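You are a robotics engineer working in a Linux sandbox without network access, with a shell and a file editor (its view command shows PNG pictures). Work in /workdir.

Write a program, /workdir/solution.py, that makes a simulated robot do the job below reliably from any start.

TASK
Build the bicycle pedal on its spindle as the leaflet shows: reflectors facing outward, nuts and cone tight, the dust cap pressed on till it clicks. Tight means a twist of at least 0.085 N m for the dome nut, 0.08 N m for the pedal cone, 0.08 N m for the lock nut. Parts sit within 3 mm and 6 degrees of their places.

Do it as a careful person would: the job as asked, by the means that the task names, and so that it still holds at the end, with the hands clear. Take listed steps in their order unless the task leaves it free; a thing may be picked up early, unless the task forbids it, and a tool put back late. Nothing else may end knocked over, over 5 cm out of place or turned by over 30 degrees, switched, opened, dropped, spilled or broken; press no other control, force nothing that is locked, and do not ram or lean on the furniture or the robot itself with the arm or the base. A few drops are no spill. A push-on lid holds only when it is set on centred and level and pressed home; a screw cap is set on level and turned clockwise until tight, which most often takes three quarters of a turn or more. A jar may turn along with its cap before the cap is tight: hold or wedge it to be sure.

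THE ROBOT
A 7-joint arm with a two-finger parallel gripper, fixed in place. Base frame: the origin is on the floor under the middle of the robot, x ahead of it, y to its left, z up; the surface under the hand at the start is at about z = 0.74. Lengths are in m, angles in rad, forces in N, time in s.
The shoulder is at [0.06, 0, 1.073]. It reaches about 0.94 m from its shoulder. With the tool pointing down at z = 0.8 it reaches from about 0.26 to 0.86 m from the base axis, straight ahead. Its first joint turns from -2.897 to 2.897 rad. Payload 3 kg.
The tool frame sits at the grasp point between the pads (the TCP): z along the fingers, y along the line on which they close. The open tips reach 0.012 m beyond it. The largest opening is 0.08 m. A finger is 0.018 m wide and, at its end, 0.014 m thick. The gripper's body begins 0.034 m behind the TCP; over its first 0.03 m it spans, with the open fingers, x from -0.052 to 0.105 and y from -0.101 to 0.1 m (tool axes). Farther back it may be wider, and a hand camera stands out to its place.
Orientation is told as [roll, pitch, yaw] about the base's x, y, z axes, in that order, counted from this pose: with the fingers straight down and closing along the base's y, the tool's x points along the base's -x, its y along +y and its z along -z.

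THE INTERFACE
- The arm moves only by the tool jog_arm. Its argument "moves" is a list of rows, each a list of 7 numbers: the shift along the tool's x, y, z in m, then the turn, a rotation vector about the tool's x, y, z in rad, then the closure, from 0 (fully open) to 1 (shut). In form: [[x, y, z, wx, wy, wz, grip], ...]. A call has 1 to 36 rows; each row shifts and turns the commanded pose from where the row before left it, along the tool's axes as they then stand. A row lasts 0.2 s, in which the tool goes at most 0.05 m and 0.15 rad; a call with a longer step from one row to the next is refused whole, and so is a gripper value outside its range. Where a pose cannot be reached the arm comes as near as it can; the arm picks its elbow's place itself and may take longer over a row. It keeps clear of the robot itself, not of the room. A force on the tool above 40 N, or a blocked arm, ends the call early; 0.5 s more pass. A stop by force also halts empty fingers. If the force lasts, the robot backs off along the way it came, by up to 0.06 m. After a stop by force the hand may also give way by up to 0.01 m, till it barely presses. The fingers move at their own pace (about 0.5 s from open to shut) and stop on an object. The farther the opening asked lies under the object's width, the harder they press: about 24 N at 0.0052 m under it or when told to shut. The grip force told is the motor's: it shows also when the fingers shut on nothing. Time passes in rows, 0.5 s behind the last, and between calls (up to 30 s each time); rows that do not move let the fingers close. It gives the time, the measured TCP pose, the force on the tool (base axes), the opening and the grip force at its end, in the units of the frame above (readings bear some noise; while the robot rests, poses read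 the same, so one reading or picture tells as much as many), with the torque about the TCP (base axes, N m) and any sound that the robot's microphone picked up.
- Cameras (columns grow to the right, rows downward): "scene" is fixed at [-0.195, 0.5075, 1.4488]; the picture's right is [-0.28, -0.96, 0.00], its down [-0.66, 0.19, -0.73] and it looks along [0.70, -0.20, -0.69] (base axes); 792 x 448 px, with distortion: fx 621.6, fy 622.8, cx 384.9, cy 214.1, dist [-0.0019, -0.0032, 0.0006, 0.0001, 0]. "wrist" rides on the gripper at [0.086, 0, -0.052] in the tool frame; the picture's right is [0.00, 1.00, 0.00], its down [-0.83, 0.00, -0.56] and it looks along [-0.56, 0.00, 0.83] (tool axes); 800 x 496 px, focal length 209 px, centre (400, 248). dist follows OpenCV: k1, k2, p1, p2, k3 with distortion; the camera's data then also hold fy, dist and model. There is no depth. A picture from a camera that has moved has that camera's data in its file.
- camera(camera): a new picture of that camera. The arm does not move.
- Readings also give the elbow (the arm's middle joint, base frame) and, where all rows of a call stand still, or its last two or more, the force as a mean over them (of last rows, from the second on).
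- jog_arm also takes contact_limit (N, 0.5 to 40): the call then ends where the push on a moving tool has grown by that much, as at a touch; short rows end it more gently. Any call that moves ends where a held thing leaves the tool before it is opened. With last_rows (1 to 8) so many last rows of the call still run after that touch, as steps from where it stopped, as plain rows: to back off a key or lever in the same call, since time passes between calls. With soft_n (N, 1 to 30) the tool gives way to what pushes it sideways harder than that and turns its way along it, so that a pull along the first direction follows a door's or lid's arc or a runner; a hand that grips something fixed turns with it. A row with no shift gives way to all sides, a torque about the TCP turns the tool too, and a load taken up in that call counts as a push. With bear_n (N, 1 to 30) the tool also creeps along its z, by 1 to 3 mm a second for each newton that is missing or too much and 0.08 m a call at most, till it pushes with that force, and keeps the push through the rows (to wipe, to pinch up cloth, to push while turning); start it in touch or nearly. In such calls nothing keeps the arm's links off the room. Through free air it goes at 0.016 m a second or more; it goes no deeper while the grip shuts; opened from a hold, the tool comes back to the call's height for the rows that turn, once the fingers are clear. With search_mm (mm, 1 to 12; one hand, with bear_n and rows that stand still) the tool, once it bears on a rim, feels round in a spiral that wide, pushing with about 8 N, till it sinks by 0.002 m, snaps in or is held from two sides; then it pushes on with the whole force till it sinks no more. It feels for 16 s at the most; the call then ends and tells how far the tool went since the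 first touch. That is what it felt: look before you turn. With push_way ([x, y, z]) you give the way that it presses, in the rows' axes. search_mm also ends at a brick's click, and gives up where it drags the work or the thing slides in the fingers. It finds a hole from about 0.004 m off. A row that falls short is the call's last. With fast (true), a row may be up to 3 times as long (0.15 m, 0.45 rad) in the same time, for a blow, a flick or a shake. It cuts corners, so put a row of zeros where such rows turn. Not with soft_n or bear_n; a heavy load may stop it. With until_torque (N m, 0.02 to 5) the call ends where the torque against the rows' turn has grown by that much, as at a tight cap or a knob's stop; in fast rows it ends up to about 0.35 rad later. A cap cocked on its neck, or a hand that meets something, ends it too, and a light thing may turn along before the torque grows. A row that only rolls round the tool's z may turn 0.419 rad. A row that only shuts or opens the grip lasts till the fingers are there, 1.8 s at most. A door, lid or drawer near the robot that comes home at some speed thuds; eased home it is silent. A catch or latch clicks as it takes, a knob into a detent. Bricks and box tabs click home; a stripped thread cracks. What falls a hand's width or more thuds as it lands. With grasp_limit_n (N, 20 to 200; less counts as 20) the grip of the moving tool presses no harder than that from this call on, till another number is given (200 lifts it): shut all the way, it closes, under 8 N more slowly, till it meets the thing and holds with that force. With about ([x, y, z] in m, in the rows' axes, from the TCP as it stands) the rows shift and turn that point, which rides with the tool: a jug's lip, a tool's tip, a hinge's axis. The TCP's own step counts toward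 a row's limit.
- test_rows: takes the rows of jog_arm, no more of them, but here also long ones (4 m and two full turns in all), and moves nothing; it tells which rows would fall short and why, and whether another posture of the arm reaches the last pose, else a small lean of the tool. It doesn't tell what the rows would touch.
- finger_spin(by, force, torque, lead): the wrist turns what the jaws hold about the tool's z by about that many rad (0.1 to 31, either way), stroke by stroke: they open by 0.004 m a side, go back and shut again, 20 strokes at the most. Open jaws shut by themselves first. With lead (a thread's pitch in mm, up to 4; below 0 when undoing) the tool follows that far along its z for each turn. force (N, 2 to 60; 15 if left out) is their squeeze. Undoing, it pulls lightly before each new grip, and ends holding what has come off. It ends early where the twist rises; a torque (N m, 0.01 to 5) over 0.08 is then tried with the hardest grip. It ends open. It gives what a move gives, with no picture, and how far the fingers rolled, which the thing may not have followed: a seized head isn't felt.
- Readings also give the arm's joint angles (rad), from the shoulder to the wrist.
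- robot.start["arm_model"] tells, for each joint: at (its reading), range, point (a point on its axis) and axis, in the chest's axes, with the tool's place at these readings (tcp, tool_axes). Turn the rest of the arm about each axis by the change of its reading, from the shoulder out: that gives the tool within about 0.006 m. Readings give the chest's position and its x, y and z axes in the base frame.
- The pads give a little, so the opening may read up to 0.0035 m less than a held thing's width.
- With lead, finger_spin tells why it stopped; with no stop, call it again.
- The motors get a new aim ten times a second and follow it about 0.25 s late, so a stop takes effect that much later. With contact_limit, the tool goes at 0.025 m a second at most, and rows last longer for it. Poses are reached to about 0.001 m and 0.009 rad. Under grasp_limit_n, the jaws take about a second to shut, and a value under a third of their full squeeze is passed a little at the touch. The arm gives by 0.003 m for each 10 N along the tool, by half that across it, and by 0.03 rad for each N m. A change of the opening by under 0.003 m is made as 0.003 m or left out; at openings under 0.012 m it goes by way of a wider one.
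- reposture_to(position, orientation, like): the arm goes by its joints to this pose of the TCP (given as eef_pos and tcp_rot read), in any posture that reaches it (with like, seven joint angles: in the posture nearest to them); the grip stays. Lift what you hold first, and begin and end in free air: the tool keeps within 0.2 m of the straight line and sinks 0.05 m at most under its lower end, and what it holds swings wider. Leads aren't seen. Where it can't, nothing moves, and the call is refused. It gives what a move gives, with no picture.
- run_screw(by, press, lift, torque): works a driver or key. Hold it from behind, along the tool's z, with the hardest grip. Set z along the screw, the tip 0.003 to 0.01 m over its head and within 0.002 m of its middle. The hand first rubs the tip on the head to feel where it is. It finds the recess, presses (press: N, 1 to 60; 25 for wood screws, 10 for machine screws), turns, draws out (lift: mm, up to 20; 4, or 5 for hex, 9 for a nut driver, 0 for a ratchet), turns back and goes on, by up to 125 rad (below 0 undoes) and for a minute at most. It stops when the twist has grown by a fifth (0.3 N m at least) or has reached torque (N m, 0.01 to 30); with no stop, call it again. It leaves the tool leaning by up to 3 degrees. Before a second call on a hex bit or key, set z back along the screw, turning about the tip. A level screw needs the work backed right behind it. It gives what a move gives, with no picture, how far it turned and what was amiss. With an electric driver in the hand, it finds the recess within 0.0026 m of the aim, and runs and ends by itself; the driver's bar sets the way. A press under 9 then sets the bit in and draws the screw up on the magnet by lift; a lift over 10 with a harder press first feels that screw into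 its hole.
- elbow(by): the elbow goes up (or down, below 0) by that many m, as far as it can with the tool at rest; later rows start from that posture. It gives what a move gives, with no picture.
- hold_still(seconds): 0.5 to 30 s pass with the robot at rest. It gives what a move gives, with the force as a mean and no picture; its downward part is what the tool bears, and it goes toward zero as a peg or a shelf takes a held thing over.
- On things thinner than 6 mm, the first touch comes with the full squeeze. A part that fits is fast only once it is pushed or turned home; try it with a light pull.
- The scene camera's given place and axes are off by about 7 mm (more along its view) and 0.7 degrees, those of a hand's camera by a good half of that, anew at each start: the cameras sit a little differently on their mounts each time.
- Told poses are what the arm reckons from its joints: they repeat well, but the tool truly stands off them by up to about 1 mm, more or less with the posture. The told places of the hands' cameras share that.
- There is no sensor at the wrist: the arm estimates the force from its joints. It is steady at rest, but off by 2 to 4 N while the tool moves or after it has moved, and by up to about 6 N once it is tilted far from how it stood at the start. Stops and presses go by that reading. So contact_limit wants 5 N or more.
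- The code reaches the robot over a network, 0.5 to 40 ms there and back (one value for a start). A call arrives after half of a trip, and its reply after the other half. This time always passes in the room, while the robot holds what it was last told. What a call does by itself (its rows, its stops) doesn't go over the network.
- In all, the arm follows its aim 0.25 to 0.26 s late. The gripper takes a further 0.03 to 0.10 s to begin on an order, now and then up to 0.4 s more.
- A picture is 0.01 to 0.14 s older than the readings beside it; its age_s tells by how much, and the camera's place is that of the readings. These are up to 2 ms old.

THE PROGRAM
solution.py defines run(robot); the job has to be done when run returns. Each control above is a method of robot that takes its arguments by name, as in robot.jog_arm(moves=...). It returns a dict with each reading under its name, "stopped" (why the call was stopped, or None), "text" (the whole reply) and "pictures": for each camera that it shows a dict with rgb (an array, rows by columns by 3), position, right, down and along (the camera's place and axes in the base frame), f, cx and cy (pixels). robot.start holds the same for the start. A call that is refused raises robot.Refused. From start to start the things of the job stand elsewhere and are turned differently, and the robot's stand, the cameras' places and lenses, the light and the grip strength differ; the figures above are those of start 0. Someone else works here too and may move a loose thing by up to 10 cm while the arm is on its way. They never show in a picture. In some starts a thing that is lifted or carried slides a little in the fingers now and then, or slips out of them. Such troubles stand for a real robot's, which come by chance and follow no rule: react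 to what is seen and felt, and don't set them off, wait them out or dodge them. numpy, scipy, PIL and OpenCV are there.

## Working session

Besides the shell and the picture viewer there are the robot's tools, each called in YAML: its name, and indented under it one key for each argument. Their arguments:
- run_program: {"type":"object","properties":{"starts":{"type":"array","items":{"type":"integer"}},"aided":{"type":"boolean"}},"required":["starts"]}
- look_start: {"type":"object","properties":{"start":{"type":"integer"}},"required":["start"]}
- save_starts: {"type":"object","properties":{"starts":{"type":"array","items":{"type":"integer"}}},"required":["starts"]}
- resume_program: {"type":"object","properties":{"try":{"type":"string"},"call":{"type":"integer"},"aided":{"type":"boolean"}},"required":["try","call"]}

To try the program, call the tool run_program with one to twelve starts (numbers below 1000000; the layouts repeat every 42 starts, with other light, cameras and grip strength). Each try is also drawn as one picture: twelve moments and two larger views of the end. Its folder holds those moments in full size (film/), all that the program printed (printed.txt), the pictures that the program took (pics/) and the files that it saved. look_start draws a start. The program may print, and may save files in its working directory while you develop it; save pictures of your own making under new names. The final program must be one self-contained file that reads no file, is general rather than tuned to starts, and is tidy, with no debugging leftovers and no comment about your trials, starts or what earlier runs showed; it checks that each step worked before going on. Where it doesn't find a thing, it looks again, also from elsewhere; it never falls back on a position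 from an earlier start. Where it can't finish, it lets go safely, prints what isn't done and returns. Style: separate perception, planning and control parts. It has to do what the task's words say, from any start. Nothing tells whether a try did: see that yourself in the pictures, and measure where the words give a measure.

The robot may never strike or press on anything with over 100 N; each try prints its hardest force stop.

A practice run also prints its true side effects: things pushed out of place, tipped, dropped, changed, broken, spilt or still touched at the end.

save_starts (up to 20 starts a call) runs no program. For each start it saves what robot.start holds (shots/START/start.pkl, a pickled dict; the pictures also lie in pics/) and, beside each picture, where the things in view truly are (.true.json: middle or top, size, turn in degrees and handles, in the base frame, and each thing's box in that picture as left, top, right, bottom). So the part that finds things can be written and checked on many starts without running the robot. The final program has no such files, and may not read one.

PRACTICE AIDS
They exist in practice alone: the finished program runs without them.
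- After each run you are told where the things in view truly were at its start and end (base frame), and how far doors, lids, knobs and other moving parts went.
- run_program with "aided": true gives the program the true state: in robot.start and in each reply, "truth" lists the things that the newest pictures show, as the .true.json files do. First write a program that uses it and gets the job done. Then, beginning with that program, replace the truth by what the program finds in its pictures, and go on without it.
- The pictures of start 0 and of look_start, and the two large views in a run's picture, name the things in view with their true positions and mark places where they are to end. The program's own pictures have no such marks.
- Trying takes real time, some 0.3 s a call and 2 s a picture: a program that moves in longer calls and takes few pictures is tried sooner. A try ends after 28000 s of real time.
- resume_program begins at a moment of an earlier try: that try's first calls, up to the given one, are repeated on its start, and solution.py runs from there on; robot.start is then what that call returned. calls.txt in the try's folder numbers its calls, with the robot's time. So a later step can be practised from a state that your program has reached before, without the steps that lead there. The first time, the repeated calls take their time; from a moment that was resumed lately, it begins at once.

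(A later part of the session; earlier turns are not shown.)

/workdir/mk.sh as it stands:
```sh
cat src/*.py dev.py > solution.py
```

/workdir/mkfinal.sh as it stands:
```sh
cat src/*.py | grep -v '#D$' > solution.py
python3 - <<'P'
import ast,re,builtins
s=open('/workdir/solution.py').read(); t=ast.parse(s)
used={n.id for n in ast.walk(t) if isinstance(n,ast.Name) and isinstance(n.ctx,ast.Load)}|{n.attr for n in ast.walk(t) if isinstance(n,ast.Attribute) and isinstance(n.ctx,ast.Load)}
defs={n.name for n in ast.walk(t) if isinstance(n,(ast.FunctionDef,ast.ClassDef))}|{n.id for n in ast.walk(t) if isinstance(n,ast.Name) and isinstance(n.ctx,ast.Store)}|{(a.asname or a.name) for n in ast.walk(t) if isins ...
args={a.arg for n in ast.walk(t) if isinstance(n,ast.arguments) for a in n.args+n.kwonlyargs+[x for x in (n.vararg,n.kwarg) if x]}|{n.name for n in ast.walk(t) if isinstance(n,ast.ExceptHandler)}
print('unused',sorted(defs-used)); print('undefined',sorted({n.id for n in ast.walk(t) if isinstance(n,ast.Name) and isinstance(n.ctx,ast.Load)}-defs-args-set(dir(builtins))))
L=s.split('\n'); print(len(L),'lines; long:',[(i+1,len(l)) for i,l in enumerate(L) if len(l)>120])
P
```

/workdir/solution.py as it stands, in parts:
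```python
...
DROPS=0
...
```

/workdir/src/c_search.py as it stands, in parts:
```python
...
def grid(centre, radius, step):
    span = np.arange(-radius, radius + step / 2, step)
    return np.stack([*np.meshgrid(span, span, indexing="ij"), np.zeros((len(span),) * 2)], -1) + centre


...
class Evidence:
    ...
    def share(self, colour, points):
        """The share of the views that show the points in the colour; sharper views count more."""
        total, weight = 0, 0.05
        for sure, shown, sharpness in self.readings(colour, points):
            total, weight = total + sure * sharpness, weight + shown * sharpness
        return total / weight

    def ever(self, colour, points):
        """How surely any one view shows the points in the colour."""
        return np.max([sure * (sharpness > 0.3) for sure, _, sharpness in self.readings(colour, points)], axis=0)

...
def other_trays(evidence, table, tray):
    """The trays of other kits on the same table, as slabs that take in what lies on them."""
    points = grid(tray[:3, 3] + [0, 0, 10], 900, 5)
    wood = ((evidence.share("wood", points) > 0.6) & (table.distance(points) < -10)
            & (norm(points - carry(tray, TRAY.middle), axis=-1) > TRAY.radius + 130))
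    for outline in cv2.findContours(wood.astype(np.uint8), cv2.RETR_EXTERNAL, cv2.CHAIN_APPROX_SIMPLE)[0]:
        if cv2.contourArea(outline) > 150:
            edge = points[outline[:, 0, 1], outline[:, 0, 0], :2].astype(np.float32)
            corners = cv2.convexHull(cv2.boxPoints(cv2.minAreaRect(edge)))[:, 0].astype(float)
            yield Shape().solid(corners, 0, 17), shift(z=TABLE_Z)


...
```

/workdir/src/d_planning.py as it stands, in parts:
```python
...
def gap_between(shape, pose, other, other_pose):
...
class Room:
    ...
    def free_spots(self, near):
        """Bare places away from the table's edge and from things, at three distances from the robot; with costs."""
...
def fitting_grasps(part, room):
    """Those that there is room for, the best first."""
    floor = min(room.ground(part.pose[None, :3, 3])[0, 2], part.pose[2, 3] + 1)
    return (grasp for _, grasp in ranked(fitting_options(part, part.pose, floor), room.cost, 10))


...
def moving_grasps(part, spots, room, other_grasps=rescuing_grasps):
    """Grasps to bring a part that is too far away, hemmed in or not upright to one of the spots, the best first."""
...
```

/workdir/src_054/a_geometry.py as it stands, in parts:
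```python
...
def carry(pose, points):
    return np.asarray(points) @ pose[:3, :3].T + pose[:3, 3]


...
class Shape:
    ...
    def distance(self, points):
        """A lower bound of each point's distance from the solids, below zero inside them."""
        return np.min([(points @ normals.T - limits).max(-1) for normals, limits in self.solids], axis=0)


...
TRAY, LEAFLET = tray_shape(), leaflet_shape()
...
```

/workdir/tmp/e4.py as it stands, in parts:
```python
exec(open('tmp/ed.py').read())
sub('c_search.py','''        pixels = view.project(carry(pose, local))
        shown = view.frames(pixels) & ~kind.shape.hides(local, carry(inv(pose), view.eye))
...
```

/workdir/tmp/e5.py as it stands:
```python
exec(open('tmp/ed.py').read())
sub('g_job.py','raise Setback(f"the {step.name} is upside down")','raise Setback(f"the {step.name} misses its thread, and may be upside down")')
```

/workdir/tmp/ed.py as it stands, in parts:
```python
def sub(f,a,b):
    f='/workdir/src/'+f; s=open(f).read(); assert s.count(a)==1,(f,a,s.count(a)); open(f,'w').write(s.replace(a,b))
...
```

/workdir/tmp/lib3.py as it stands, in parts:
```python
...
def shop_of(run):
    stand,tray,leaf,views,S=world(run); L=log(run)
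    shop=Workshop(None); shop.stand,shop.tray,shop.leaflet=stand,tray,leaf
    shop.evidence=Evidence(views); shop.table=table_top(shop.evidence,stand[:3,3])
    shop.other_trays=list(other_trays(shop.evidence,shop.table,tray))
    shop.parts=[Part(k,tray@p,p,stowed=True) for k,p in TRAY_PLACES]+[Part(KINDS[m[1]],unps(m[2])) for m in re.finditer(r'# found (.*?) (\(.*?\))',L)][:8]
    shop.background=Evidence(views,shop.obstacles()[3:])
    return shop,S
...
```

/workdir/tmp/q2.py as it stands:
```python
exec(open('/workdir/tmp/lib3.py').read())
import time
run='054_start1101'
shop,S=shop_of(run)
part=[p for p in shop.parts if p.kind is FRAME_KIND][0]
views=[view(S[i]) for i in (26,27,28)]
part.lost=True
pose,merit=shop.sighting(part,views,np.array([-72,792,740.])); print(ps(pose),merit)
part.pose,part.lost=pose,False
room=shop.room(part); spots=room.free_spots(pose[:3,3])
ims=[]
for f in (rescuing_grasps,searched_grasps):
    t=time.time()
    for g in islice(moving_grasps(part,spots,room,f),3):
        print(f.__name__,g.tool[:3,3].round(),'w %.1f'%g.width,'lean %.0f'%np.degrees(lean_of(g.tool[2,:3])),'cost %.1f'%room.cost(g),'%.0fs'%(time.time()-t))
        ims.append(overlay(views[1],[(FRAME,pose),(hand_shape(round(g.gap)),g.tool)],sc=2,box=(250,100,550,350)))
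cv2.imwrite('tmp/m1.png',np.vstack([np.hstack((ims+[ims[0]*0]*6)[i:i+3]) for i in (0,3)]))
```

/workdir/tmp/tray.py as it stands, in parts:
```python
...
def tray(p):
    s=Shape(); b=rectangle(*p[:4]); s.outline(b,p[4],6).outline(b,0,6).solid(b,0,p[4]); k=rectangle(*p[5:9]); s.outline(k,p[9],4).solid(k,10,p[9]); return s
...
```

View /workdir/tmp/m1.png

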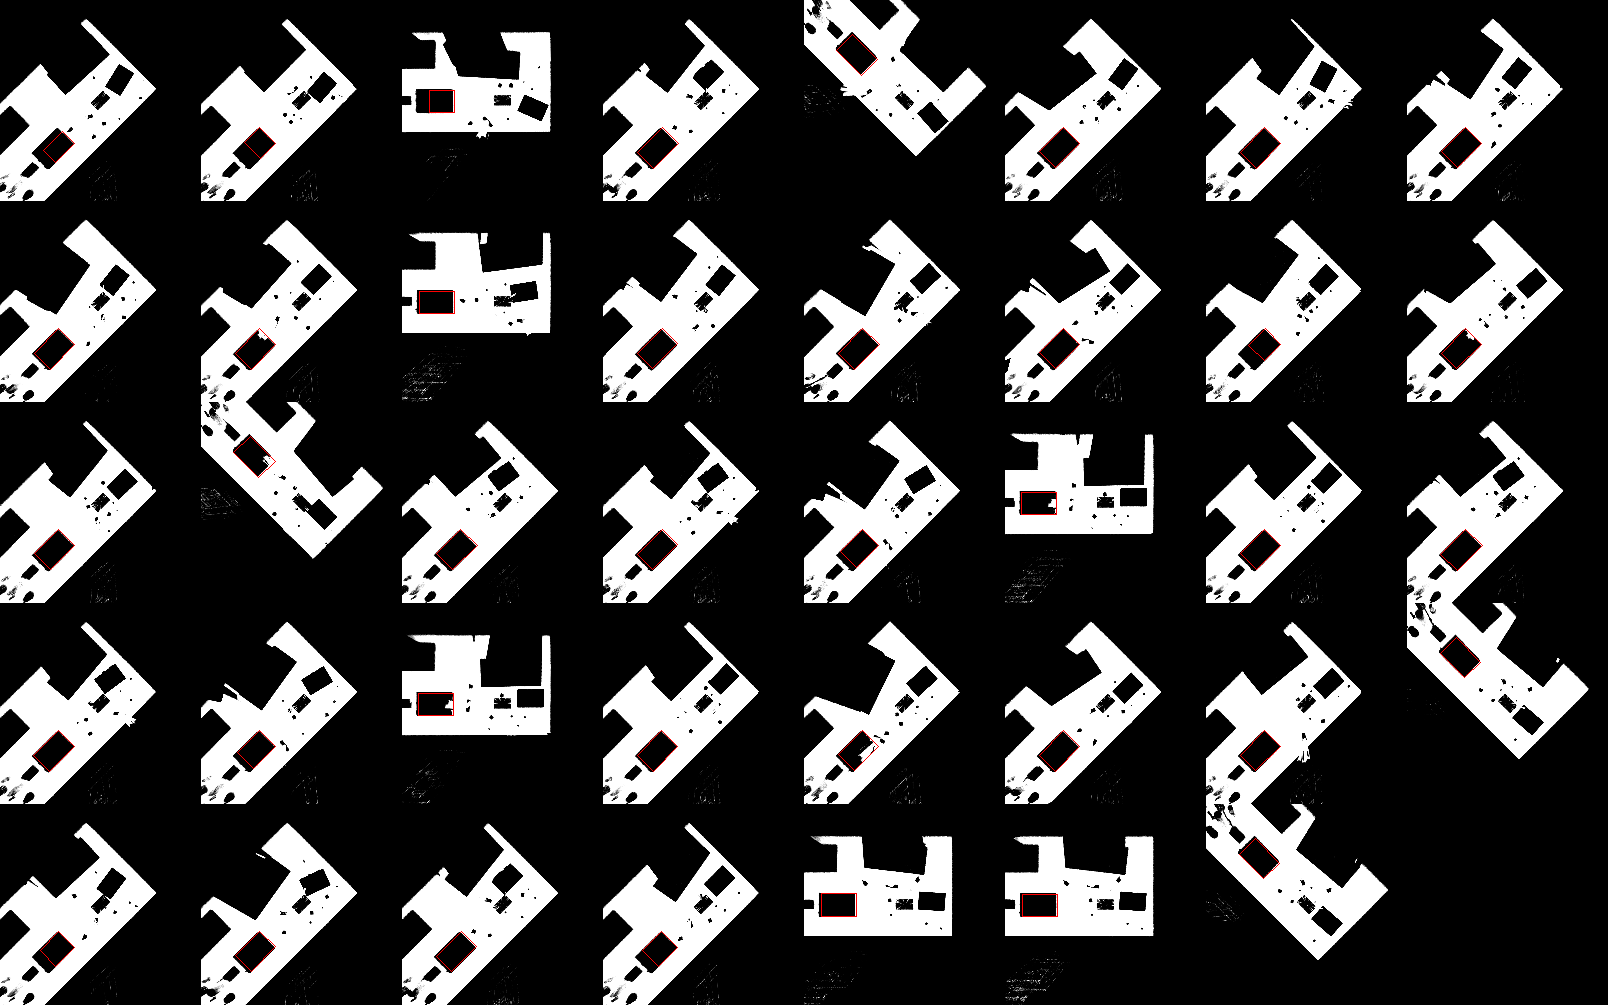

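```bash
cd /workdir && cat > tmp/e1.py <<'P'
exec(open('tmp/ed.py').read())
sub('c_search.py','''    points = grid(tray[:3, 3] + [0, 0, 10], 900, 5)
    wood = ((evidence.share("wood", points) > 0.6) & (table.distance(points) < -10)
            & (norm(points - carry(tray, TRAY.middle), axis=-1) > TRAY.radius + 130))''','''    points = grid(tray[:3, 3], 900, 4)
    wood = ((evidence.share("wood", points + [0, 0, 10]) > 0.6) & (evidence.ever("table", points) < 0.5)
            & (table.distance(points) < -10) & (norm(points - carry(tray, TRAY.middle), axis=-1) > TRAY.radius + 130))''')
sub('c_search.py','contourArea(outline) > 150','contourArea(outline) > 250')
P
python3 tmp/e1.py
cat > tmp/q3.py <<'P'
exec(open('/workdir/tmp/lib3.py').read())
runs=sorted(glob.glob('/workdir/runs/05[14]_*'))+sorted(glob.glob('/workdir/runs/050_*'))+sorted(glob.glob('/workdir/runs/056_*'))+sorted(glob.glob('/workdir/runs/048_*'))
for d in runs:
    run=d.split('/')[-1]
    try: shop,S=shop_of(run)
    except Exception as e: continue
    out=[]
    for p in shop.parts[5:]:
        p.use_cost=lambda h:0
        g=min(gap_between(p.kind.shape,p.pose,*o) for o in shop.other_trays) if shop.other_trays else 999
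        if g<45:
            a=next(fitting_grasps(p,shop.room(p)),None); ot,shop.other_trays=shop.other_trays,[]
            b=next(fitting_grasps(p,shop.room(p)),None); shop.other_trays=ot
            m=next(moving_grasps(p,shop.room(p).free_spots(p.pose[:3,3]),shop.room(p)),None)
            out.append((p.kind.name,round(g),a is not None,b is not None,m is not None))
    print(run,[np.sort(norm(np.diff(s.corners[0][:3],axis=0),axis=1)).round().tolist() for s,_ in shop.other_trays],out)
P
python3 tmp/q3.py; python3 tmp/q2.py
```

```text
051_start1068 [[116.0, 181.0]] []
051_start1069 [[147.0, 156.0]] []
051_start1070 [[156.0, 168.0]] []
051_start1071 [[158.0, 238.0]] []
051_start1072 [[158.0, 238.0]] []
051_start1073 [[158.0, 238.0]] []
051_start1074 [[158.0, 238.0]] []
051_start1075 [[156.0, 235.0]] []
051_start1076 [[158.0, 238.0]] []
051_start1077 [[156.0, 238.0]] [('frame', 38, False, False, True)]
051_start1078 [[156.0, 236.0]] [('tread', 42, False, False, True)]
051_start1079 [[158.0, 238.0]] []
054_start1092 [[158.0, 238.0]] []
054_start1093 [[156.0, 235.0]] [('tread', 42, True, True, True), ('frame', 23, True, True, True)]
054_start1094 [[109.0, 216.0]] [('tread', 42, True, True, True)]
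054_start1095 [[156.0, 238.0]] [('frame', 41, True, True, True)]
054_start1096 [[158.0, 232.0]] []
054_start1098 [[158.0, 238.0]] [('frame', 28, True, True, True)]
054_start1099 [[156.0, 238.0]] []
054_start1100 [[156.0, 238.0]] []
054_start1101 [[158.0, 215.0]] [('frame', 40, True, True, True)]
054_start1102 [[156.0, 236.0]] [('frame', 28, True, True, True)]
054_start1103 [[156.0, 238.0]] []
050_start1057 [[158.0, 240.0]] []
050_start1058 [[158.0, 238.0]] []
050_start1059 [[158.0, 215.0]] [('frame', 40, True, True, True)]
050_start1060 [[156.0, 232.0]] [('frame', 32, True, True, True)]
050_start1061 [[156.0, 235.0]] []
050_start1062 [[158.0, 238.0]] [('frame', 21, True, True, True)]
050_start1063 [[158.0, 238.0]] [('dust cap', 40, False, False, True)]
050_start1064 [[158.0, 240.0]] []
050_start1065 [[158.0, 238.0]] []
050_start1066 [[156.0, 181.0]] []
050_start1067 [[158.0, 240.0]] []
056_start1071 [[156.0, 240.0]] []
056_start2004 [[158.0, 184.0]] []
056_start2013 [[160.0, 236.0]] []
056_start81 [[156.0, 236.0]] []
056_start99 [[158.0, 238.0]] []
048_start1047 [[156.0, 236.0]] []
048_start1048 [[156.0, 238.0]] []
048_start1049 [[158.0, 195.0]] []
048_start1050 [[158.0, 238.0]] []
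048_start1051 [[156.0, 235.0]] [('frame', 23, True, True, True), ('tread', 42, True, True, True)]
048_start1052 [[147.0, 158.0]] []
048_start1053 [[156.0, 238.0]] [('frame', 41, True, True, True)]
048_start1054 [[158.0, 238.0]] []
048_start1055 [[158.0, 238.0]] [('dust cap', 32, True, True, True)]
048_start1056 [[156.0, 238.0]] [('frame', 28, True, True, True)]
(-42.07 765.84 756.01 yaw -131.9 tilt -42.4 38.4) 1.222441502154477
searched_grasps [-63. 745. 772.] w 2.9 lean 7 cost 0.0 20s
searched_grasps [-66. 743. 770.] w 3.1 lean 9 cost 0.0 20s
searched_grasps [-70. 737. 771.] w 3.0 lean -2 cost 0.0 20s
```

```bash
cd /workdir && sh mkfinal.sh && cp solution.py tmp/final_061.py && cp -r src src_061 && sh mk.sh && sed -i 's/^DROPS=0/DROPS=3/' solution.py && grep -n "^STOP\|^DROPS" solution.py
```

```text
unused ['_', '__init__', '__str__', 'run']
undefined []
2599 lines; long: []
2672:DROPS=3
2673:STOP=99
```

run_program:
  starts: [1104,1105,1106,1107,1108,1109,1110,1111,1112,1113,1114,1115]
  aided: true

```text
start 1104: the program ran to its end; ended at 1814 s after 808 calls; force stops 0; side effects: none; picture: runs/061_start1104/film.png
truly, at the start (base frame, m): pedal ball race middle [0.5, 0.35, 0.762], turned -47.0 degrees; pedal ball race middle [0.541, 0.398, 0.762], turned -47.0 degrees; pedal frame middle [0.074, 0.712, 0.782], turned 58.0 degrees; rubber tread middle [0.182, 0.56, 0.774], turned -170.0 degrees; pedal reflector middle [0.46, 0.486, 0.779], turned 133.0 degrees; rubber tread middle [0.116, 0.658, 0.774], turned -91.0 degrees; pedal reflector middle [0.494, 0.45, 0.779], turned -47.0 degrees; end plate middle [0.436, 0.416, 0.764], turned -47.0 degrees; dome nut middle [0.215, 0.379, 0.747], turned -95.0 degrees; dome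 nut middle [0.369, 0.343, 0.747], turned -1.0 degrees; pedal cone middle [0.3, 0.446, 0.745], turned 166.0 degrees; lock nut middle [0.257, 0.458, 0.744], turned 99.0 degrees; dust cap middle [0.247, 0.587, 0.757], turned 57.0 degrees
truly, at the end (base frame, m): pedal frame middle [0.324, 0.536, 0.821], turned 134.0 degrees; rubber tread middle [0.304, 0.557, 0.816], turned 134.0 degrees; pedal reflector middle [0.351, 0.507, 0.819], turned -48.0 degrees; rubber tread middle [0.344, 0.514, 0.816], turned -48.0 degrees; end plate middle [0.324, 0.536, 0.852], turned -46.0 degrees; dome nut middle [0.305, 0.556, 0.861], turned -71.0 degrees; dome nut middle [0.343, 0.515, 0.861], turned 37.0 degrees; dust cap middle [0.324, 0.536, 0.872], turned 70.0 degrees; pedal parts board middle [0.478, 0.415, 0.753], turned -47.0 degrees; pedal leaflet middle [0.474, 0.777, 0.873], turned -26.0 degrees
Setback: the part has left the fingers.
Setback: the lower ball race sticks 97 mm over its seat.
Setback: the part has left the fingers.
Setback: the part has left the fingers.
Setback: the part has left the fingers.
The pedal is built.

start 1105: the program ran to its end; ended at 2065 s after 934 calls; force stops 1, the hardest at 40 N; side effects: none; picture: runs/061_start1105/film.png
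truly, at the start (base frame, m): pedal ball race middle [0.595, 0.387, 0.762], turned -46.0 degrees; pedal ball race middle [0.635, 0.436, 0.762], turned -46.0 degrees; pedal frame middle [0.407, 0.717, 0.782], turned 112.0 degrees; rubber tread middle [0.202, 0.679, 0.774], turned -20.0 degrees; pedal reflector middle [0.551, 0.522, 0.779], turned 134.0 degrees; rubber tread middle [0.407, 0.482, 0.774], turned -87.0 degrees; pedal reflector middle [0.586, 0.486, 0.779], turned -46.0 degrees; end plate middle [0.529, 0.452, 0.764], turned -46.0 degrees; dome nut middle [0.615, 0.54, 0.747], turned -172.0 degrees; dome nut middle [0.378, 0.589, 0.747], turned -3.0 degrees; pedal cone middle [0.53, 0.339, 0.745], turned -57.0 degrees; lock nut middle [0.452, 0.429, 0.744], turned 49.0 degrees; dust cap middle [0.278, 0.785, 0.757], turned 147.0 degrees; pedal parts board middle [0.571, 0.451, 0.753], turned -46.0 degrees
truly, at the end (base frame, m): pedal frame middle [0.465, 0.606, 0.821], turned 136.0 degrees; rubber tread middle [0.486, 0.586, 0.816], turned -44.0 degrees; rubber tread middle [0.444, 0.627, 0.816], turned 136.0 degrees; pedal reflector middle [0.493, 0.58, 0.819], turned -44.0 degrees; end plate middle [0.465, 0.607, 0.852], turned -43.0 degrees; dome nut middle [0.485, 0.587, 0.861], turned 122.0 degrees; dome nut middle [0.445, 0.626, 0.861], turned 100.0 degrees; dust cap middle [0.465, 0.606, 0.872], turned 105.0 degrees; pedal parts board middle [0.571, 0.451, 0.753], turned -46.0 degrees; pedal leaflet middle [0.643, 0.859, 0.873], turned -56.0 degrees
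Setback: the dust cap is not where it was.
Setback: the part has left the fingers.
Setback: the tread is not where it was.
Setback: the part has left the fingers.
Setback: the part has left the fingers.
The pedal is built.

start 1106: the program ran to its end; ended at 2346 s after 1024 calls; force stops 0; side effects: none; picture: runs/061_start1106/film.png
truly, at the start (base frame, m): pedal ball race middle [0.521, 0.353, 0.762], turned -47.0 degrees; pedal ball race middle [0.562, 0.401, 0.762], turned -47.0 degrees; pedal frame middle [0.11, 0.585, 0.782], turned 10.0 degrees; rubber tread middle [0.385, 0.63, 0.774], turned 130.0 degrees; pedal reflector middle [0.479, 0.488, 0.779], turned 133.0 degrees; rubber tread middle [0.236, 0.456, 0.774], turned -84.0 degrees; pedal reflector middle [0.514, 0.452, 0.779], turned -47.0 degrees; end plate middle [0.456, 0.418, 0.764], turned -47.0 degrees; dome nut middle [0.444, 0.538, 0.747], turned -80.0 degrees; dome nut middle [0.253, 0.545, 0.747], turned 53.0 degrees; pedal cone middle [0.478, 0.276, 0.745], turned -61.0 degrees; lock nut middle [0.406, 0.348, 0.744], turned 9.0 degrees; dust cap middle [0.486, 0.592, 0.757], turned -119.0 degrees
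truly, at the end (base frame, m): pedal frame middle [0.359, 0.572, 0.821], turned 134.0 degrees; rubber tread middle [0.38, 0.55, 0.816], turned -47.0 degrees; pedal reflector middle [0.386, 0.543, 0.819], turned -47.0 degrees; rubber tread middle [0.339, 0.593, 0.816], turned 136.0 degrees; end plate middle [0.359, 0.572, 0.852], turned -46.0 degrees; dome nut middle [0.379, 0.551, 0.861], turned -96.0 degrees; dome nut middle [0.34, 0.592, 0.861], turned 132.0 degrees; dust cap middle [0.359, 0.572, 0.872], turned -76.0 degrees; pedal parts board middle [0.498, 0.417, 0.753], turned -47.0 degrees; pedal leaflet middle [0.625, 0.781, 0.873], turned -51.0 degrees
Setback: the frame is not where it was.
Setback: the frame is not where it was.
Setback: the part has left the fingers.
Setback: the tread is not where it was.
Setback: the part has left the fingers.
Setback: the part has left the fingers.
Setback: the part has left the fingers.
Setback: the part has left the fingers.
The pedal is built.

start 1107: the program ran to its end; ended at 1536 s after 635 calls; force stops 0; side effects: none; picture: runs/061_start1107/film.png
truly, at the start (base frame, m): pedal ball race middle [0.358, -0.565, 0.762], turned -131.0 degrees; pedal ball race middle [0.41, -0.601, 0.762], turned -131.0 degrees; pedal frame middle [0.71, -0.362, 0.782], turned -157.0 degrees; rubber tread middle [0.633, -0.549, 0.774], turned -155.0 degrees; pedal reflector middle [0.489, -0.511, 0.779], turned 49.0 degrees; rubber tread middle [0.629, -0.208, 0.774], turned -112.0 degrees; pedal reflector middle [0.456, -0.549, 0.779], turned -131.0 degrees; end plate middle [0.417, -0.494, 0.764], turned -131.0 degrees; dome nut middle [0.653, -0.429, 0.747], turned -80.0 degrees; dome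 nut middle [0.631, -0.347, 0.747], turned 9.0 degrees; pedal cone middle [0.284, -0.45, 0.745], turned -22.0 degrees; lock nut middle [0.555, -0.454, 0.744], turned -26.0 degrees; dust cap middle [0.557, -0.294, 0.757], turned -5.0 degrees
truly, at the end (base frame, m): pedal frame middle [0.536, -0.394, 0.821], turned -134.0 degrees; rubber tread middle [0.515, -0.415, 0.816], turned -135.0 degrees; rubber tread middle [0.556, -0.373, 0.816], turned 48.0 degrees; pedal reflector middle [0.509, -0.422, 0.819], turned -135.0 degrees; end plate middle [0.535, -0.394, 0.852], turned -134.0 degrees; dome nut middle [0.516, -0.414, 0.861], turned -42.0 degrees; dome nut middle [0.555, -0.374, 0.861], turned 18.0 degrees; dust cap middle [0.536, -0.394, 0.872], turned 41.0 degrees; pedal parts board middle [0.42, -0.537, 0.753], turned -131.0 degrees; pedal leaflet middle [0.856, -0.543, 0.873], turned -130.0 degrees
Setback: the part has left the fingers.
Setback: the part has left the fingers.
The pedal is built.

start 1108: the program ran to its end; ended at 1880 s after 800 calls; force stops 0; side effects: none; picture: runs/061_start1108/film.png
truly, at the start (base frame, m): pedal ball race middle [0.467, 0.507, 0.762], turned -37.0 degrees; pedal ball race middle [0.499, 0.561, 0.762], turned -37.0 degrees; pedal frame middle [0.153, 0.674, 0.782], turned 174.0 degrees; rubber tread middle [0.345, 0.822, 0.774], turned 121.0 degrees; pedal reflector middle [0.404, 0.633, 0.779], turned 143.0 degrees; rubber tread middle [0.065, 0.749, 0.774], turned -118.0 degrees; pedal reflector middle [0.444, 0.603, 0.779], turned -37.0 degrees; end plate middle [0.392, 0.56, 0.764], turned -37.0 degrees; dome nut middle [0.278, 0.395, 0.747], turned 95.0 degrees;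 dome nut middle [0.511, 0.673, 0.747], turned 115.0 degrees; pedal cone middle [0.302, 0.438, 0.745], turned 22.0 degrees; lock nut middle [0.264, 0.603, 0.744], turned -168.0 degrees; dust cap middle [0.233, 0.542, 0.757], turned -18.0 degrees
truly, at the end (base frame, m): pedal frame middle [0.289, 0.642, 0.821], turned 135.0 degrees; rubber tread middle [0.269, 0.664, 0.816], turned 135.0 degrees; pedal reflector middle [0.316, 0.615, 0.819], turned -47.0 degrees; rubber tread middle [0.31, 0.622, 0.816], turned -47.0 degrees; end plate middle [0.289, 0.642, 0.852], turned -45.0 degrees; dome nut middle [0.269, 0.662, 0.861], turned 133.0 degrees; dome nut middle [0.309, 0.622, 0.861], turned -126.0 degrees; dust cap middle [0.289, 0.642, 0.872], turned 12.0 degrees; pedal parts board middle [0.435, 0.566, 0.753], turned -37.0 degrees; pedal leaflet middle [0.542, 0.865, 0.873], turned -47.0 degrees
Setback: the part has left the fingers.
Setback: the part has left the fingers.
Setback: the dust cap is not in its place.
The pedal is built.

start 1109: the program ran to its end; ended at 2225 s after 997 calls; force stops 0; side effects: none; picture: runs/061_start1109/film.png
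truly, at the start (base frame, m): pedal ball race middle [0.548, 0.303, 0.762], turned -65.0 degrees; pedal ball race middle [0.602, 0.336, 0.762], turned -65.0 degrees; pedal frame middle [0.334, 0.613, 0.782], turned -91.0 degrees; rubber tread middle [0.448, 0.287, 0.774], turned 30.0 degrees; pedal reflector middle [0.552, 0.445, 0.779], turned 115.0 degrees; rubber tread middle [0.337, 0.393, 0.774], turned 3.0 degrees; pedal reflector middle [0.573, 0.4, 0.779], turned -65.0 degrees; end plate middle [0.508, 0.386, 0.764], turned -65.0 degrees; dome nut middle [0.52, 0.219, 0.747], turned 15.0 degrees; dome nut middle [0.693, 0.446, 0.747], turned -121.0 degrees; pedal cone middle [0.269, 0.402, 0.745], turned -174.0 degrees; lock nut middle [0.373, 0.32, 0.744], turned 75.0 degrees; dust cap middle [0.199, 0.586, 0.757], turned 3.0 degrees; pawl middle [0.078, 0.687, 0.757], turned -45.0 degrees; hub ball race middle [0.11, 0.718, 0.762], turned -45.0 degrees; pawl middle [0.043, 0.722, 0.757], turned -45.0 degrees
truly, at the end (base frame, m): pedal frame middle [0.395, 0.466, 0.821], turned 136.0 degrees; rubber tread middle [0.373, 0.486, 0.816], turned 138.0 degrees; pedal reflector middle [0.422, 0.439, 0.819], turned -45.0 degrees; rubber tread middle [0.416, 0.446, 0.816], turned -45.0 degrees; end plate middle [0.395, 0.465, 0.852], turned -43.0 degrees; dome nut middle [0.374, 0.485, 0.861], turned 90.0 degrees; dome nut middle [0.415, 0.446, 0.861], turned -62.0 degrees; dust cap middle [0.395, 0.466, 0.872], turned -144.0 degrees; pedal parts board middle [0.547, 0.371, 0.753], turned -65.0 degrees; pedal leaflet middle [0.511, 0.74, 0.873], turned -36.0 degrees
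Setback: the part has left the fingers.
Setback: the part has left the fingers.
Setback: the part has left the fingers.
Setback: the tread is not where it was.
Setback: the dome nut is not where it was.
Setback: the part has left the fingers.
The pedal is built.

start 1110: the program ran to its end; ended at 1684 s after 687 calls; force stops 0; side effects: none; picture: runs/061_start1110/film.png
truly, at the start (base frame, m): pedal ball race middle [0.469, 0.453, 0.762], turned -32.0 degrees; pedal ball race middle [0.496, 0.51, 0.762], turned -32.0 degrees; pedal frame middle [0.17, 0.737, 0.782], turned 106.0 degrees; rubber tread middle [0.126, 0.616, 0.774], turned -85.0 degrees; pedal reflector middle [0.394, 0.573, 0.779], turned 148.0 degrees; rubber tread middle [0.088, 0.845, 0.774], turned -45.0 degrees; pedal reflector middle [0.437, 0.547, 0.779], turned -32.0 degrees; end plate middle [0.39, 0.499, 0.764], turned -32.0 degrees; dome nut middle [0.305, 0.366, 0.747], turned 95.0 degrees; dome nut middle [0.161, 0.509, 0.747], turned -131.0 degrees; pedal cone middle [0.446, 0.686, 0.745], turned 169.0 degrees; lock nut middle [0.425, 0.349, 0.744], turned -22.0 degrees; dust cap middle [0.037, 0.689, 0.757], turned -127.0 degrees; pedal parts board middle [0.431, 0.509, 0.753], turned -32.0 degrees
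truly, at the end (base frame, m): pedal frame middle [0.289, 0.642, 0.821], turned 136.0 degrees; rubber tread middle [0.267, 0.663, 0.816], turned 139.0 degrees; rubber tread middle [0.309, 0.622, 0.816], turned -45.0 degrees; pedal reflector middle [0.317, 0.615, 0.819], turned -45.0 degrees; end plate middle [0.288, 0.642, 0.852], turned -43.0 degrees; dome nut middle [0.269, 0.662, 0.861], turned 129.0 degrees; dome nut middle [0.309, 0.623, 0.861], turned -139.0 degrees; dust cap middle [0.289, 0.642, 0.872], turned -25.0 degrees; pedal parts board middle [0.43, 0.508, 0.753], turned -32.0 degrees; pedal leaflet middle [0.537, 0.795, 0.873], turned -47.0 degrees
Setback: the part has left the fingers.
Setback: the part has left the fingers.
The pedal is built.

start 1111: the program ran to its end; ended at 2052 s after 790 calls; force stops 0; side effects: none; picture: runs/061_start1111/film.png
truly, at the start (base frame, m): pedal ball race middle [0.443, 0.473, 0.762], turned -41.0 degrees; pedal ball race middle [0.479, 0.525, 0.762], turned -41.0 degrees; pedal frame middle [0.393, 0.739, 0.782], turned 124.0 degrees; rubber tread middle [0.344, 0.457, 0.774], turned 157.0 degrees; pedal reflector middle [0.388, 0.603, 0.779], turned 139.0 degrees; rubber tread middle [0.173, 0.751, 0.774], turned 136.0 degrees; pedal reflector middle [0.426, 0.571, 0.779], turned -41.0 degrees; end plate middle [0.372, 0.531, 0.764], turned -41.0 degrees; dome nut middle [0.197, 0.681, 0.747], turned -65.0 degrees; dome nut middle [0.223, 0.729, 0.747], turned -169.0 degrees; pedal cone middle [0.485, 0.609, 0.745], turned 103.0 degrees; lock nut middle [0.36, 0.416, 0.744], turned -39.0 degrees; dust cap middle [0.224, 0.792, 0.757], turned -141.0 degrees; pedal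 parts board middle [0.415, 0.535, 0.753], turned -41.0 degrees
truly, at the end (base frame, m): pedal frame middle [0.324, 0.677, 0.821], turned 134.0 degrees; rubber tread middle [0.304, 0.699, 0.816], turned 136.0 degrees; rubber tread middle [0.343, 0.656, 0.816], turned -43.0 degrees; pedal reflector middle [0.35, 0.649, 0.819], turned -43.0 degrees; end plate middle [0.324, 0.677, 0.852], turned -48.0 degrees; dome nut middle [0.304, 0.698, 0.861], turned 105.0 degrees; dome nut middle [0.343, 0.657, 0.861], turned -175.0 degrees; dust cap middle [0.324, 0.677, 0.872], turned 114.0 degrees; pedal parts board middle [0.415, 0.535, 0.753], turned -41.0 degrees; pedal leaflet middle [0.596, 0.859, 0.873], turned -45.0 degrees
Setback: the part has left the fingers.
Setback: the part has left the fingers.
The pedal is built.

start 1112: the program ran to its end; ended at 2110 s after 900 calls; force stops 0; side effects: none; picture: runs/061_start1112/film.png
truly, at the start (base frame, m): pedal ball race middle [0.505, 0.092, 0.762], turned -114.0 degrees; pedal ball race middle [0.565, 0.073, 0.762], turned -114.0 degrees; pedal frame middle [0.459, 0.453, 0.782], turned -136.0 degrees; rubber tread middle [0.71, 0.29, 0.774], turned -95.0 degrees; pedal reflector middle [0.614, 0.183, 0.779], turned 66.0 degrees; rubber tread middle [0.712, 0.367, 0.774], turned 145.0 degrees; pedal reflector middle [0.593, 0.137, 0.779], turned -114.0 degrees; end plate middle [0.54, 0.177, 0.764], turned -114.0 degrees; dome nut middle [0.686, 0.145, 0.747], turned -171.0 degrees; dome nut middle [0.838, 0.096, 0.747], turned 173.0 degrees; pedal cone middle [0.481, 0.313, 0.745], turned 152.0 degrees; lock nut middle [0.734, 0.201, 0.744], turned 93.0 degrees; dust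 cap middle [0.449, 0.573, 0.757], turned 177.0 degrees; pedal parts board middle [0.555, 0.138, 0.753], turned -114.0 degrees
truly, at the end (base frame, m): pedal frame middle [0.608, 0.35, 0.821], turned -91.0 degrees; rubber tread middle [0.608, 0.379, 0.816], turned 90.0 degrees; pedal reflector middle [0.608, 0.389, 0.819], turned 90.0 degrees; rubber tread middle [0.606, 0.32, 0.816], turned -93.0 degrees; end plate middle [0.607, 0.349, 0.852], turned -91.0 degrees; dome nut middle [0.608, 0.378, 0.861], turned -107.0 degrees; dome nut middle [0.607, 0.322, 0.861], turned 169.0 degrees; dust cap middle [0.608, 0.35, 0.872], turned 146.0 degrees; pedal leaflet middle [0.86, 0.441, 0.873], turned -93.0 degrees; pedal parts board middle [0.556, 0.138, 0.753], turned -114.0 degrees
Setback: the part has left the fingers.
Setback: the part has left the fingers.
Setback: the part has left the fingers.
Setback: the part has left the fingers.
Setback: the part has left the fingers.
Setback: the part has left the fingers.
The pedal is built.

start 1113: the program ran to its end; ended at 1711 s after 738 calls; force stops 0; side effects: none; picture: runs/061_start1113/film.png
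truly, at the start (base frame, m): pedal ball race middle [0.632, 0.473, 0.762], turned -44.0 degrees; pedal ball race middle [0.67, 0.524, 0.762], turned -44.0 degrees; pedal frame middle [0.465, 0.688, 0.782], turned -107.0 degrees; rubber tread middle [0.241, 0.77, 0.774], turned -120.0 degrees; pedal reflector middle [0.584, 0.607, 0.779], turned 136.0 degrees; rubber tread middle [0.497, 0.43, 0.774], turned 168.0 degrees; pedal reflector middle [0.62, 0.572, 0.779], turned -44.0 degrees; end plate middle [0.564, 0.536, 0.764], turned -44.0 degrees; dome nut middle [0.375, 0.55, 0.747], turned 106.0 degrees; dome nut middle [0.476, 0.342, 0.747], turned -158.0 degrees; pedal cone middle [0.342, 0.433, 0.745], turned -88.0 degrees; lock nut middle [0.535, 0.39, 0.744], turned -45.0 degrees; dust cap middle [0.214, 0.661, 0.757], turned -37.0 degrees
truly, at the end (base frame, m): pedal frame middle [0.431, 0.571, 0.821], turned -44.0 degrees; rubber tread middle [0.451, 0.551, 0.816], turned -46.0 degrees; rubber tread middle [0.409, 0.591, 0.816], turned 138.0 degrees; pedal reflector middle [0.458, 0.544, 0.819], turned -46.0 degrees; end plate middle [0.431, 0.571, 0.852], turned -44.0 degrees; dome nut middle [0.41, 0.591, 0.861], turned -116.0 degrees; dome nut middle [0.451, 0.552, 0.861], turned 164.0 degrees; dust cap middle [0.431, 0.571, 0.872], turned -54.0 degrees; pedal parts board middle [0.607, 0.537, 0.753], turned -44.0 degrees; pedal leaflet middle [0.706, 0.767, 0.873], turned -38.0 degrees
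Setback: the part has left the fingers.
Setback: the part has left the fingers.
Setback: the part has left the fingers.
Setback: the part has left the fingers.
Setback: the hand does not come down to the part.
Setback: the ball race is not where it was.
The pedal is built.

start 1114: the program ran to its end; ended at 1940 s after 859 calls; force stops 0; side effects: none; picture: runs/061_start1114/film.png
truly, at the start (base frame, m): pedal ball race middle [0.424, -0.611, 0.762], turned -138.0 degrees; pedal ball race middle [0.471, -0.653, 0.762], turned -138.0 degrees; pedal frame middle [0.657, -0.129, 0.782], turned 122.0 degrees; rubber tread middle [0.89, -0.315, 0.774], turned 115.0 degrees; pedal reflector middle [0.56, -0.573, 0.779], turned 42.0 degrees; rubber tread middle [0.71, -0.354, 0.774], turned -53.0 degrees; pedal reflector middle [0.523, -0.607, 0.779], turned -138.0 degrees; end plate middle [0.491, -0.548, 0.764], turned -138.0 degrees; dome nut middle [0.481, -0.455, 0.747], turned -129.0 degrees; dome nut middle [0.54, -0.2, 0.747], turned 179.0 degrees; pedal cone middle [0.671, -0.489, 0.745], turned 138.0 degrees; lock nut middle [0.608, -0.627, 0.744], turned -64.0 degrees; dust cap middle [0.507, -0.297, 0.757], turned -144.0 degrees
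truly, at the end (base frame, m): pedal frame middle [0.607, -0.394, 0.821], turned 46.0 degrees; rubber tread middle [0.587, -0.415, 0.816], turned -133.0 degrees; pedal reflector middle [0.581, -0.422, 0.819], turned -133.0 degrees; rubber tread middle [0.627, -0.373, 0.816], turned 48.0 degrees; end plate middle [0.607, -0.393, 0.852], turned -134.0 degrees; dome nut middle [0.587, -0.414, 0.861], turned -49.0 degrees; dome nut middle [0.626, -0.374, 0.861], turned -129.0 degrees; dust cap middle [0.607, -0.394, 0.872], turned -157.0 degrees; pedal parts board middle [0.489, -0.59, 0.753], turned -138.0 degrees; pedal leaflet middle [0.877, -0.578, 0.873], turned -134.0 degrees
Setback: the part has left the fingers.
Setback: the part has left the fingers.
Setback: the part has left the fingers.
Setback: the part has left the fingers.
Setback: the hand does not come down to the part.
Setback: the reflector is not where it was.
Setback: the part has left the fingers.
The pedal is built.

start 1115: the program ran to its end; ended at 2118 s after 864 calls; force stops 0; side effects: none; picture: runs/061_start1115/film.png
truly, at the start (base frame, m): pedal ball race middle [0.503, 0.317, 0.762], turned -37.0 degrees; pedal ball race middle [0.535, 0.372, 0.762], turned -37.0 degrees; pedal frame middle [0.134, 0.561, 0.782], turned 3.0 degrees; rubber tread middle [0.227, 0.405, 0.774], turned -120.0 degrees; pedal reflector middle [0.439, 0.444, 0.779], turned 143.0 degrees; rubber tread middle [0.244, 0.647, 0.774], turned -156.0 degrees; pedal reflector middle [0.479, 0.414, 0.779], turned -37.0 degrees; end plate middle [0.428, 0.371, 0.764], turned -37.0 degrees; dome nut middle [0.29, 0.581, 0.747], turned 148.0 degrees; dome nut middle [0.294, 0.434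, 0.747], turned 81.0 degrees; pedal cone middle [0.39, 0.274, 0.745], turned -69.0 degrees; lock nut middle [0.34, 0.356, 0.744], turned -66.0 degrees; dust cap middle [0.136, 0.666, 0.757], turned -139.0 degrees
truly, at the end (base frame, m): pedal frame middle [0.289, 0.5, 0.821], turned -44.0 degrees; rubber tread middle [0.31, 0.481, 0.816], turned -46.0 degrees; rubber tread middle [0.268, 0.521, 0.816], turned 140.0 degrees; pedal reflector middle [0.317, 0.474, 0.819], turned -46.0 degrees; end plate middle [0.289, 0.5, 0.852], turned -43.0 degrees; dome nut middle [0.309, 0.481, 0.861], turned -8.0 degrees; dome nut middle [0.269, 0.52, 0.861], turned -150.0 degrees; dust cap middle [0.289, 0.5, 0.872], turned -167.0 degrees; pedal parts board middle [0.47, 0.377, 0.753], turned -37.0 degrees; pedal leaflet middle [0.423, 0.785, 0.873], turned -52.0 degrees
Setback: the part has left the fingers.
Setback: the part has left the fingers.
Setback: the part has left the fingers.
Setback: the tread is not where it was.
Setback: the part has left the fingers.
The pedal is built.
```

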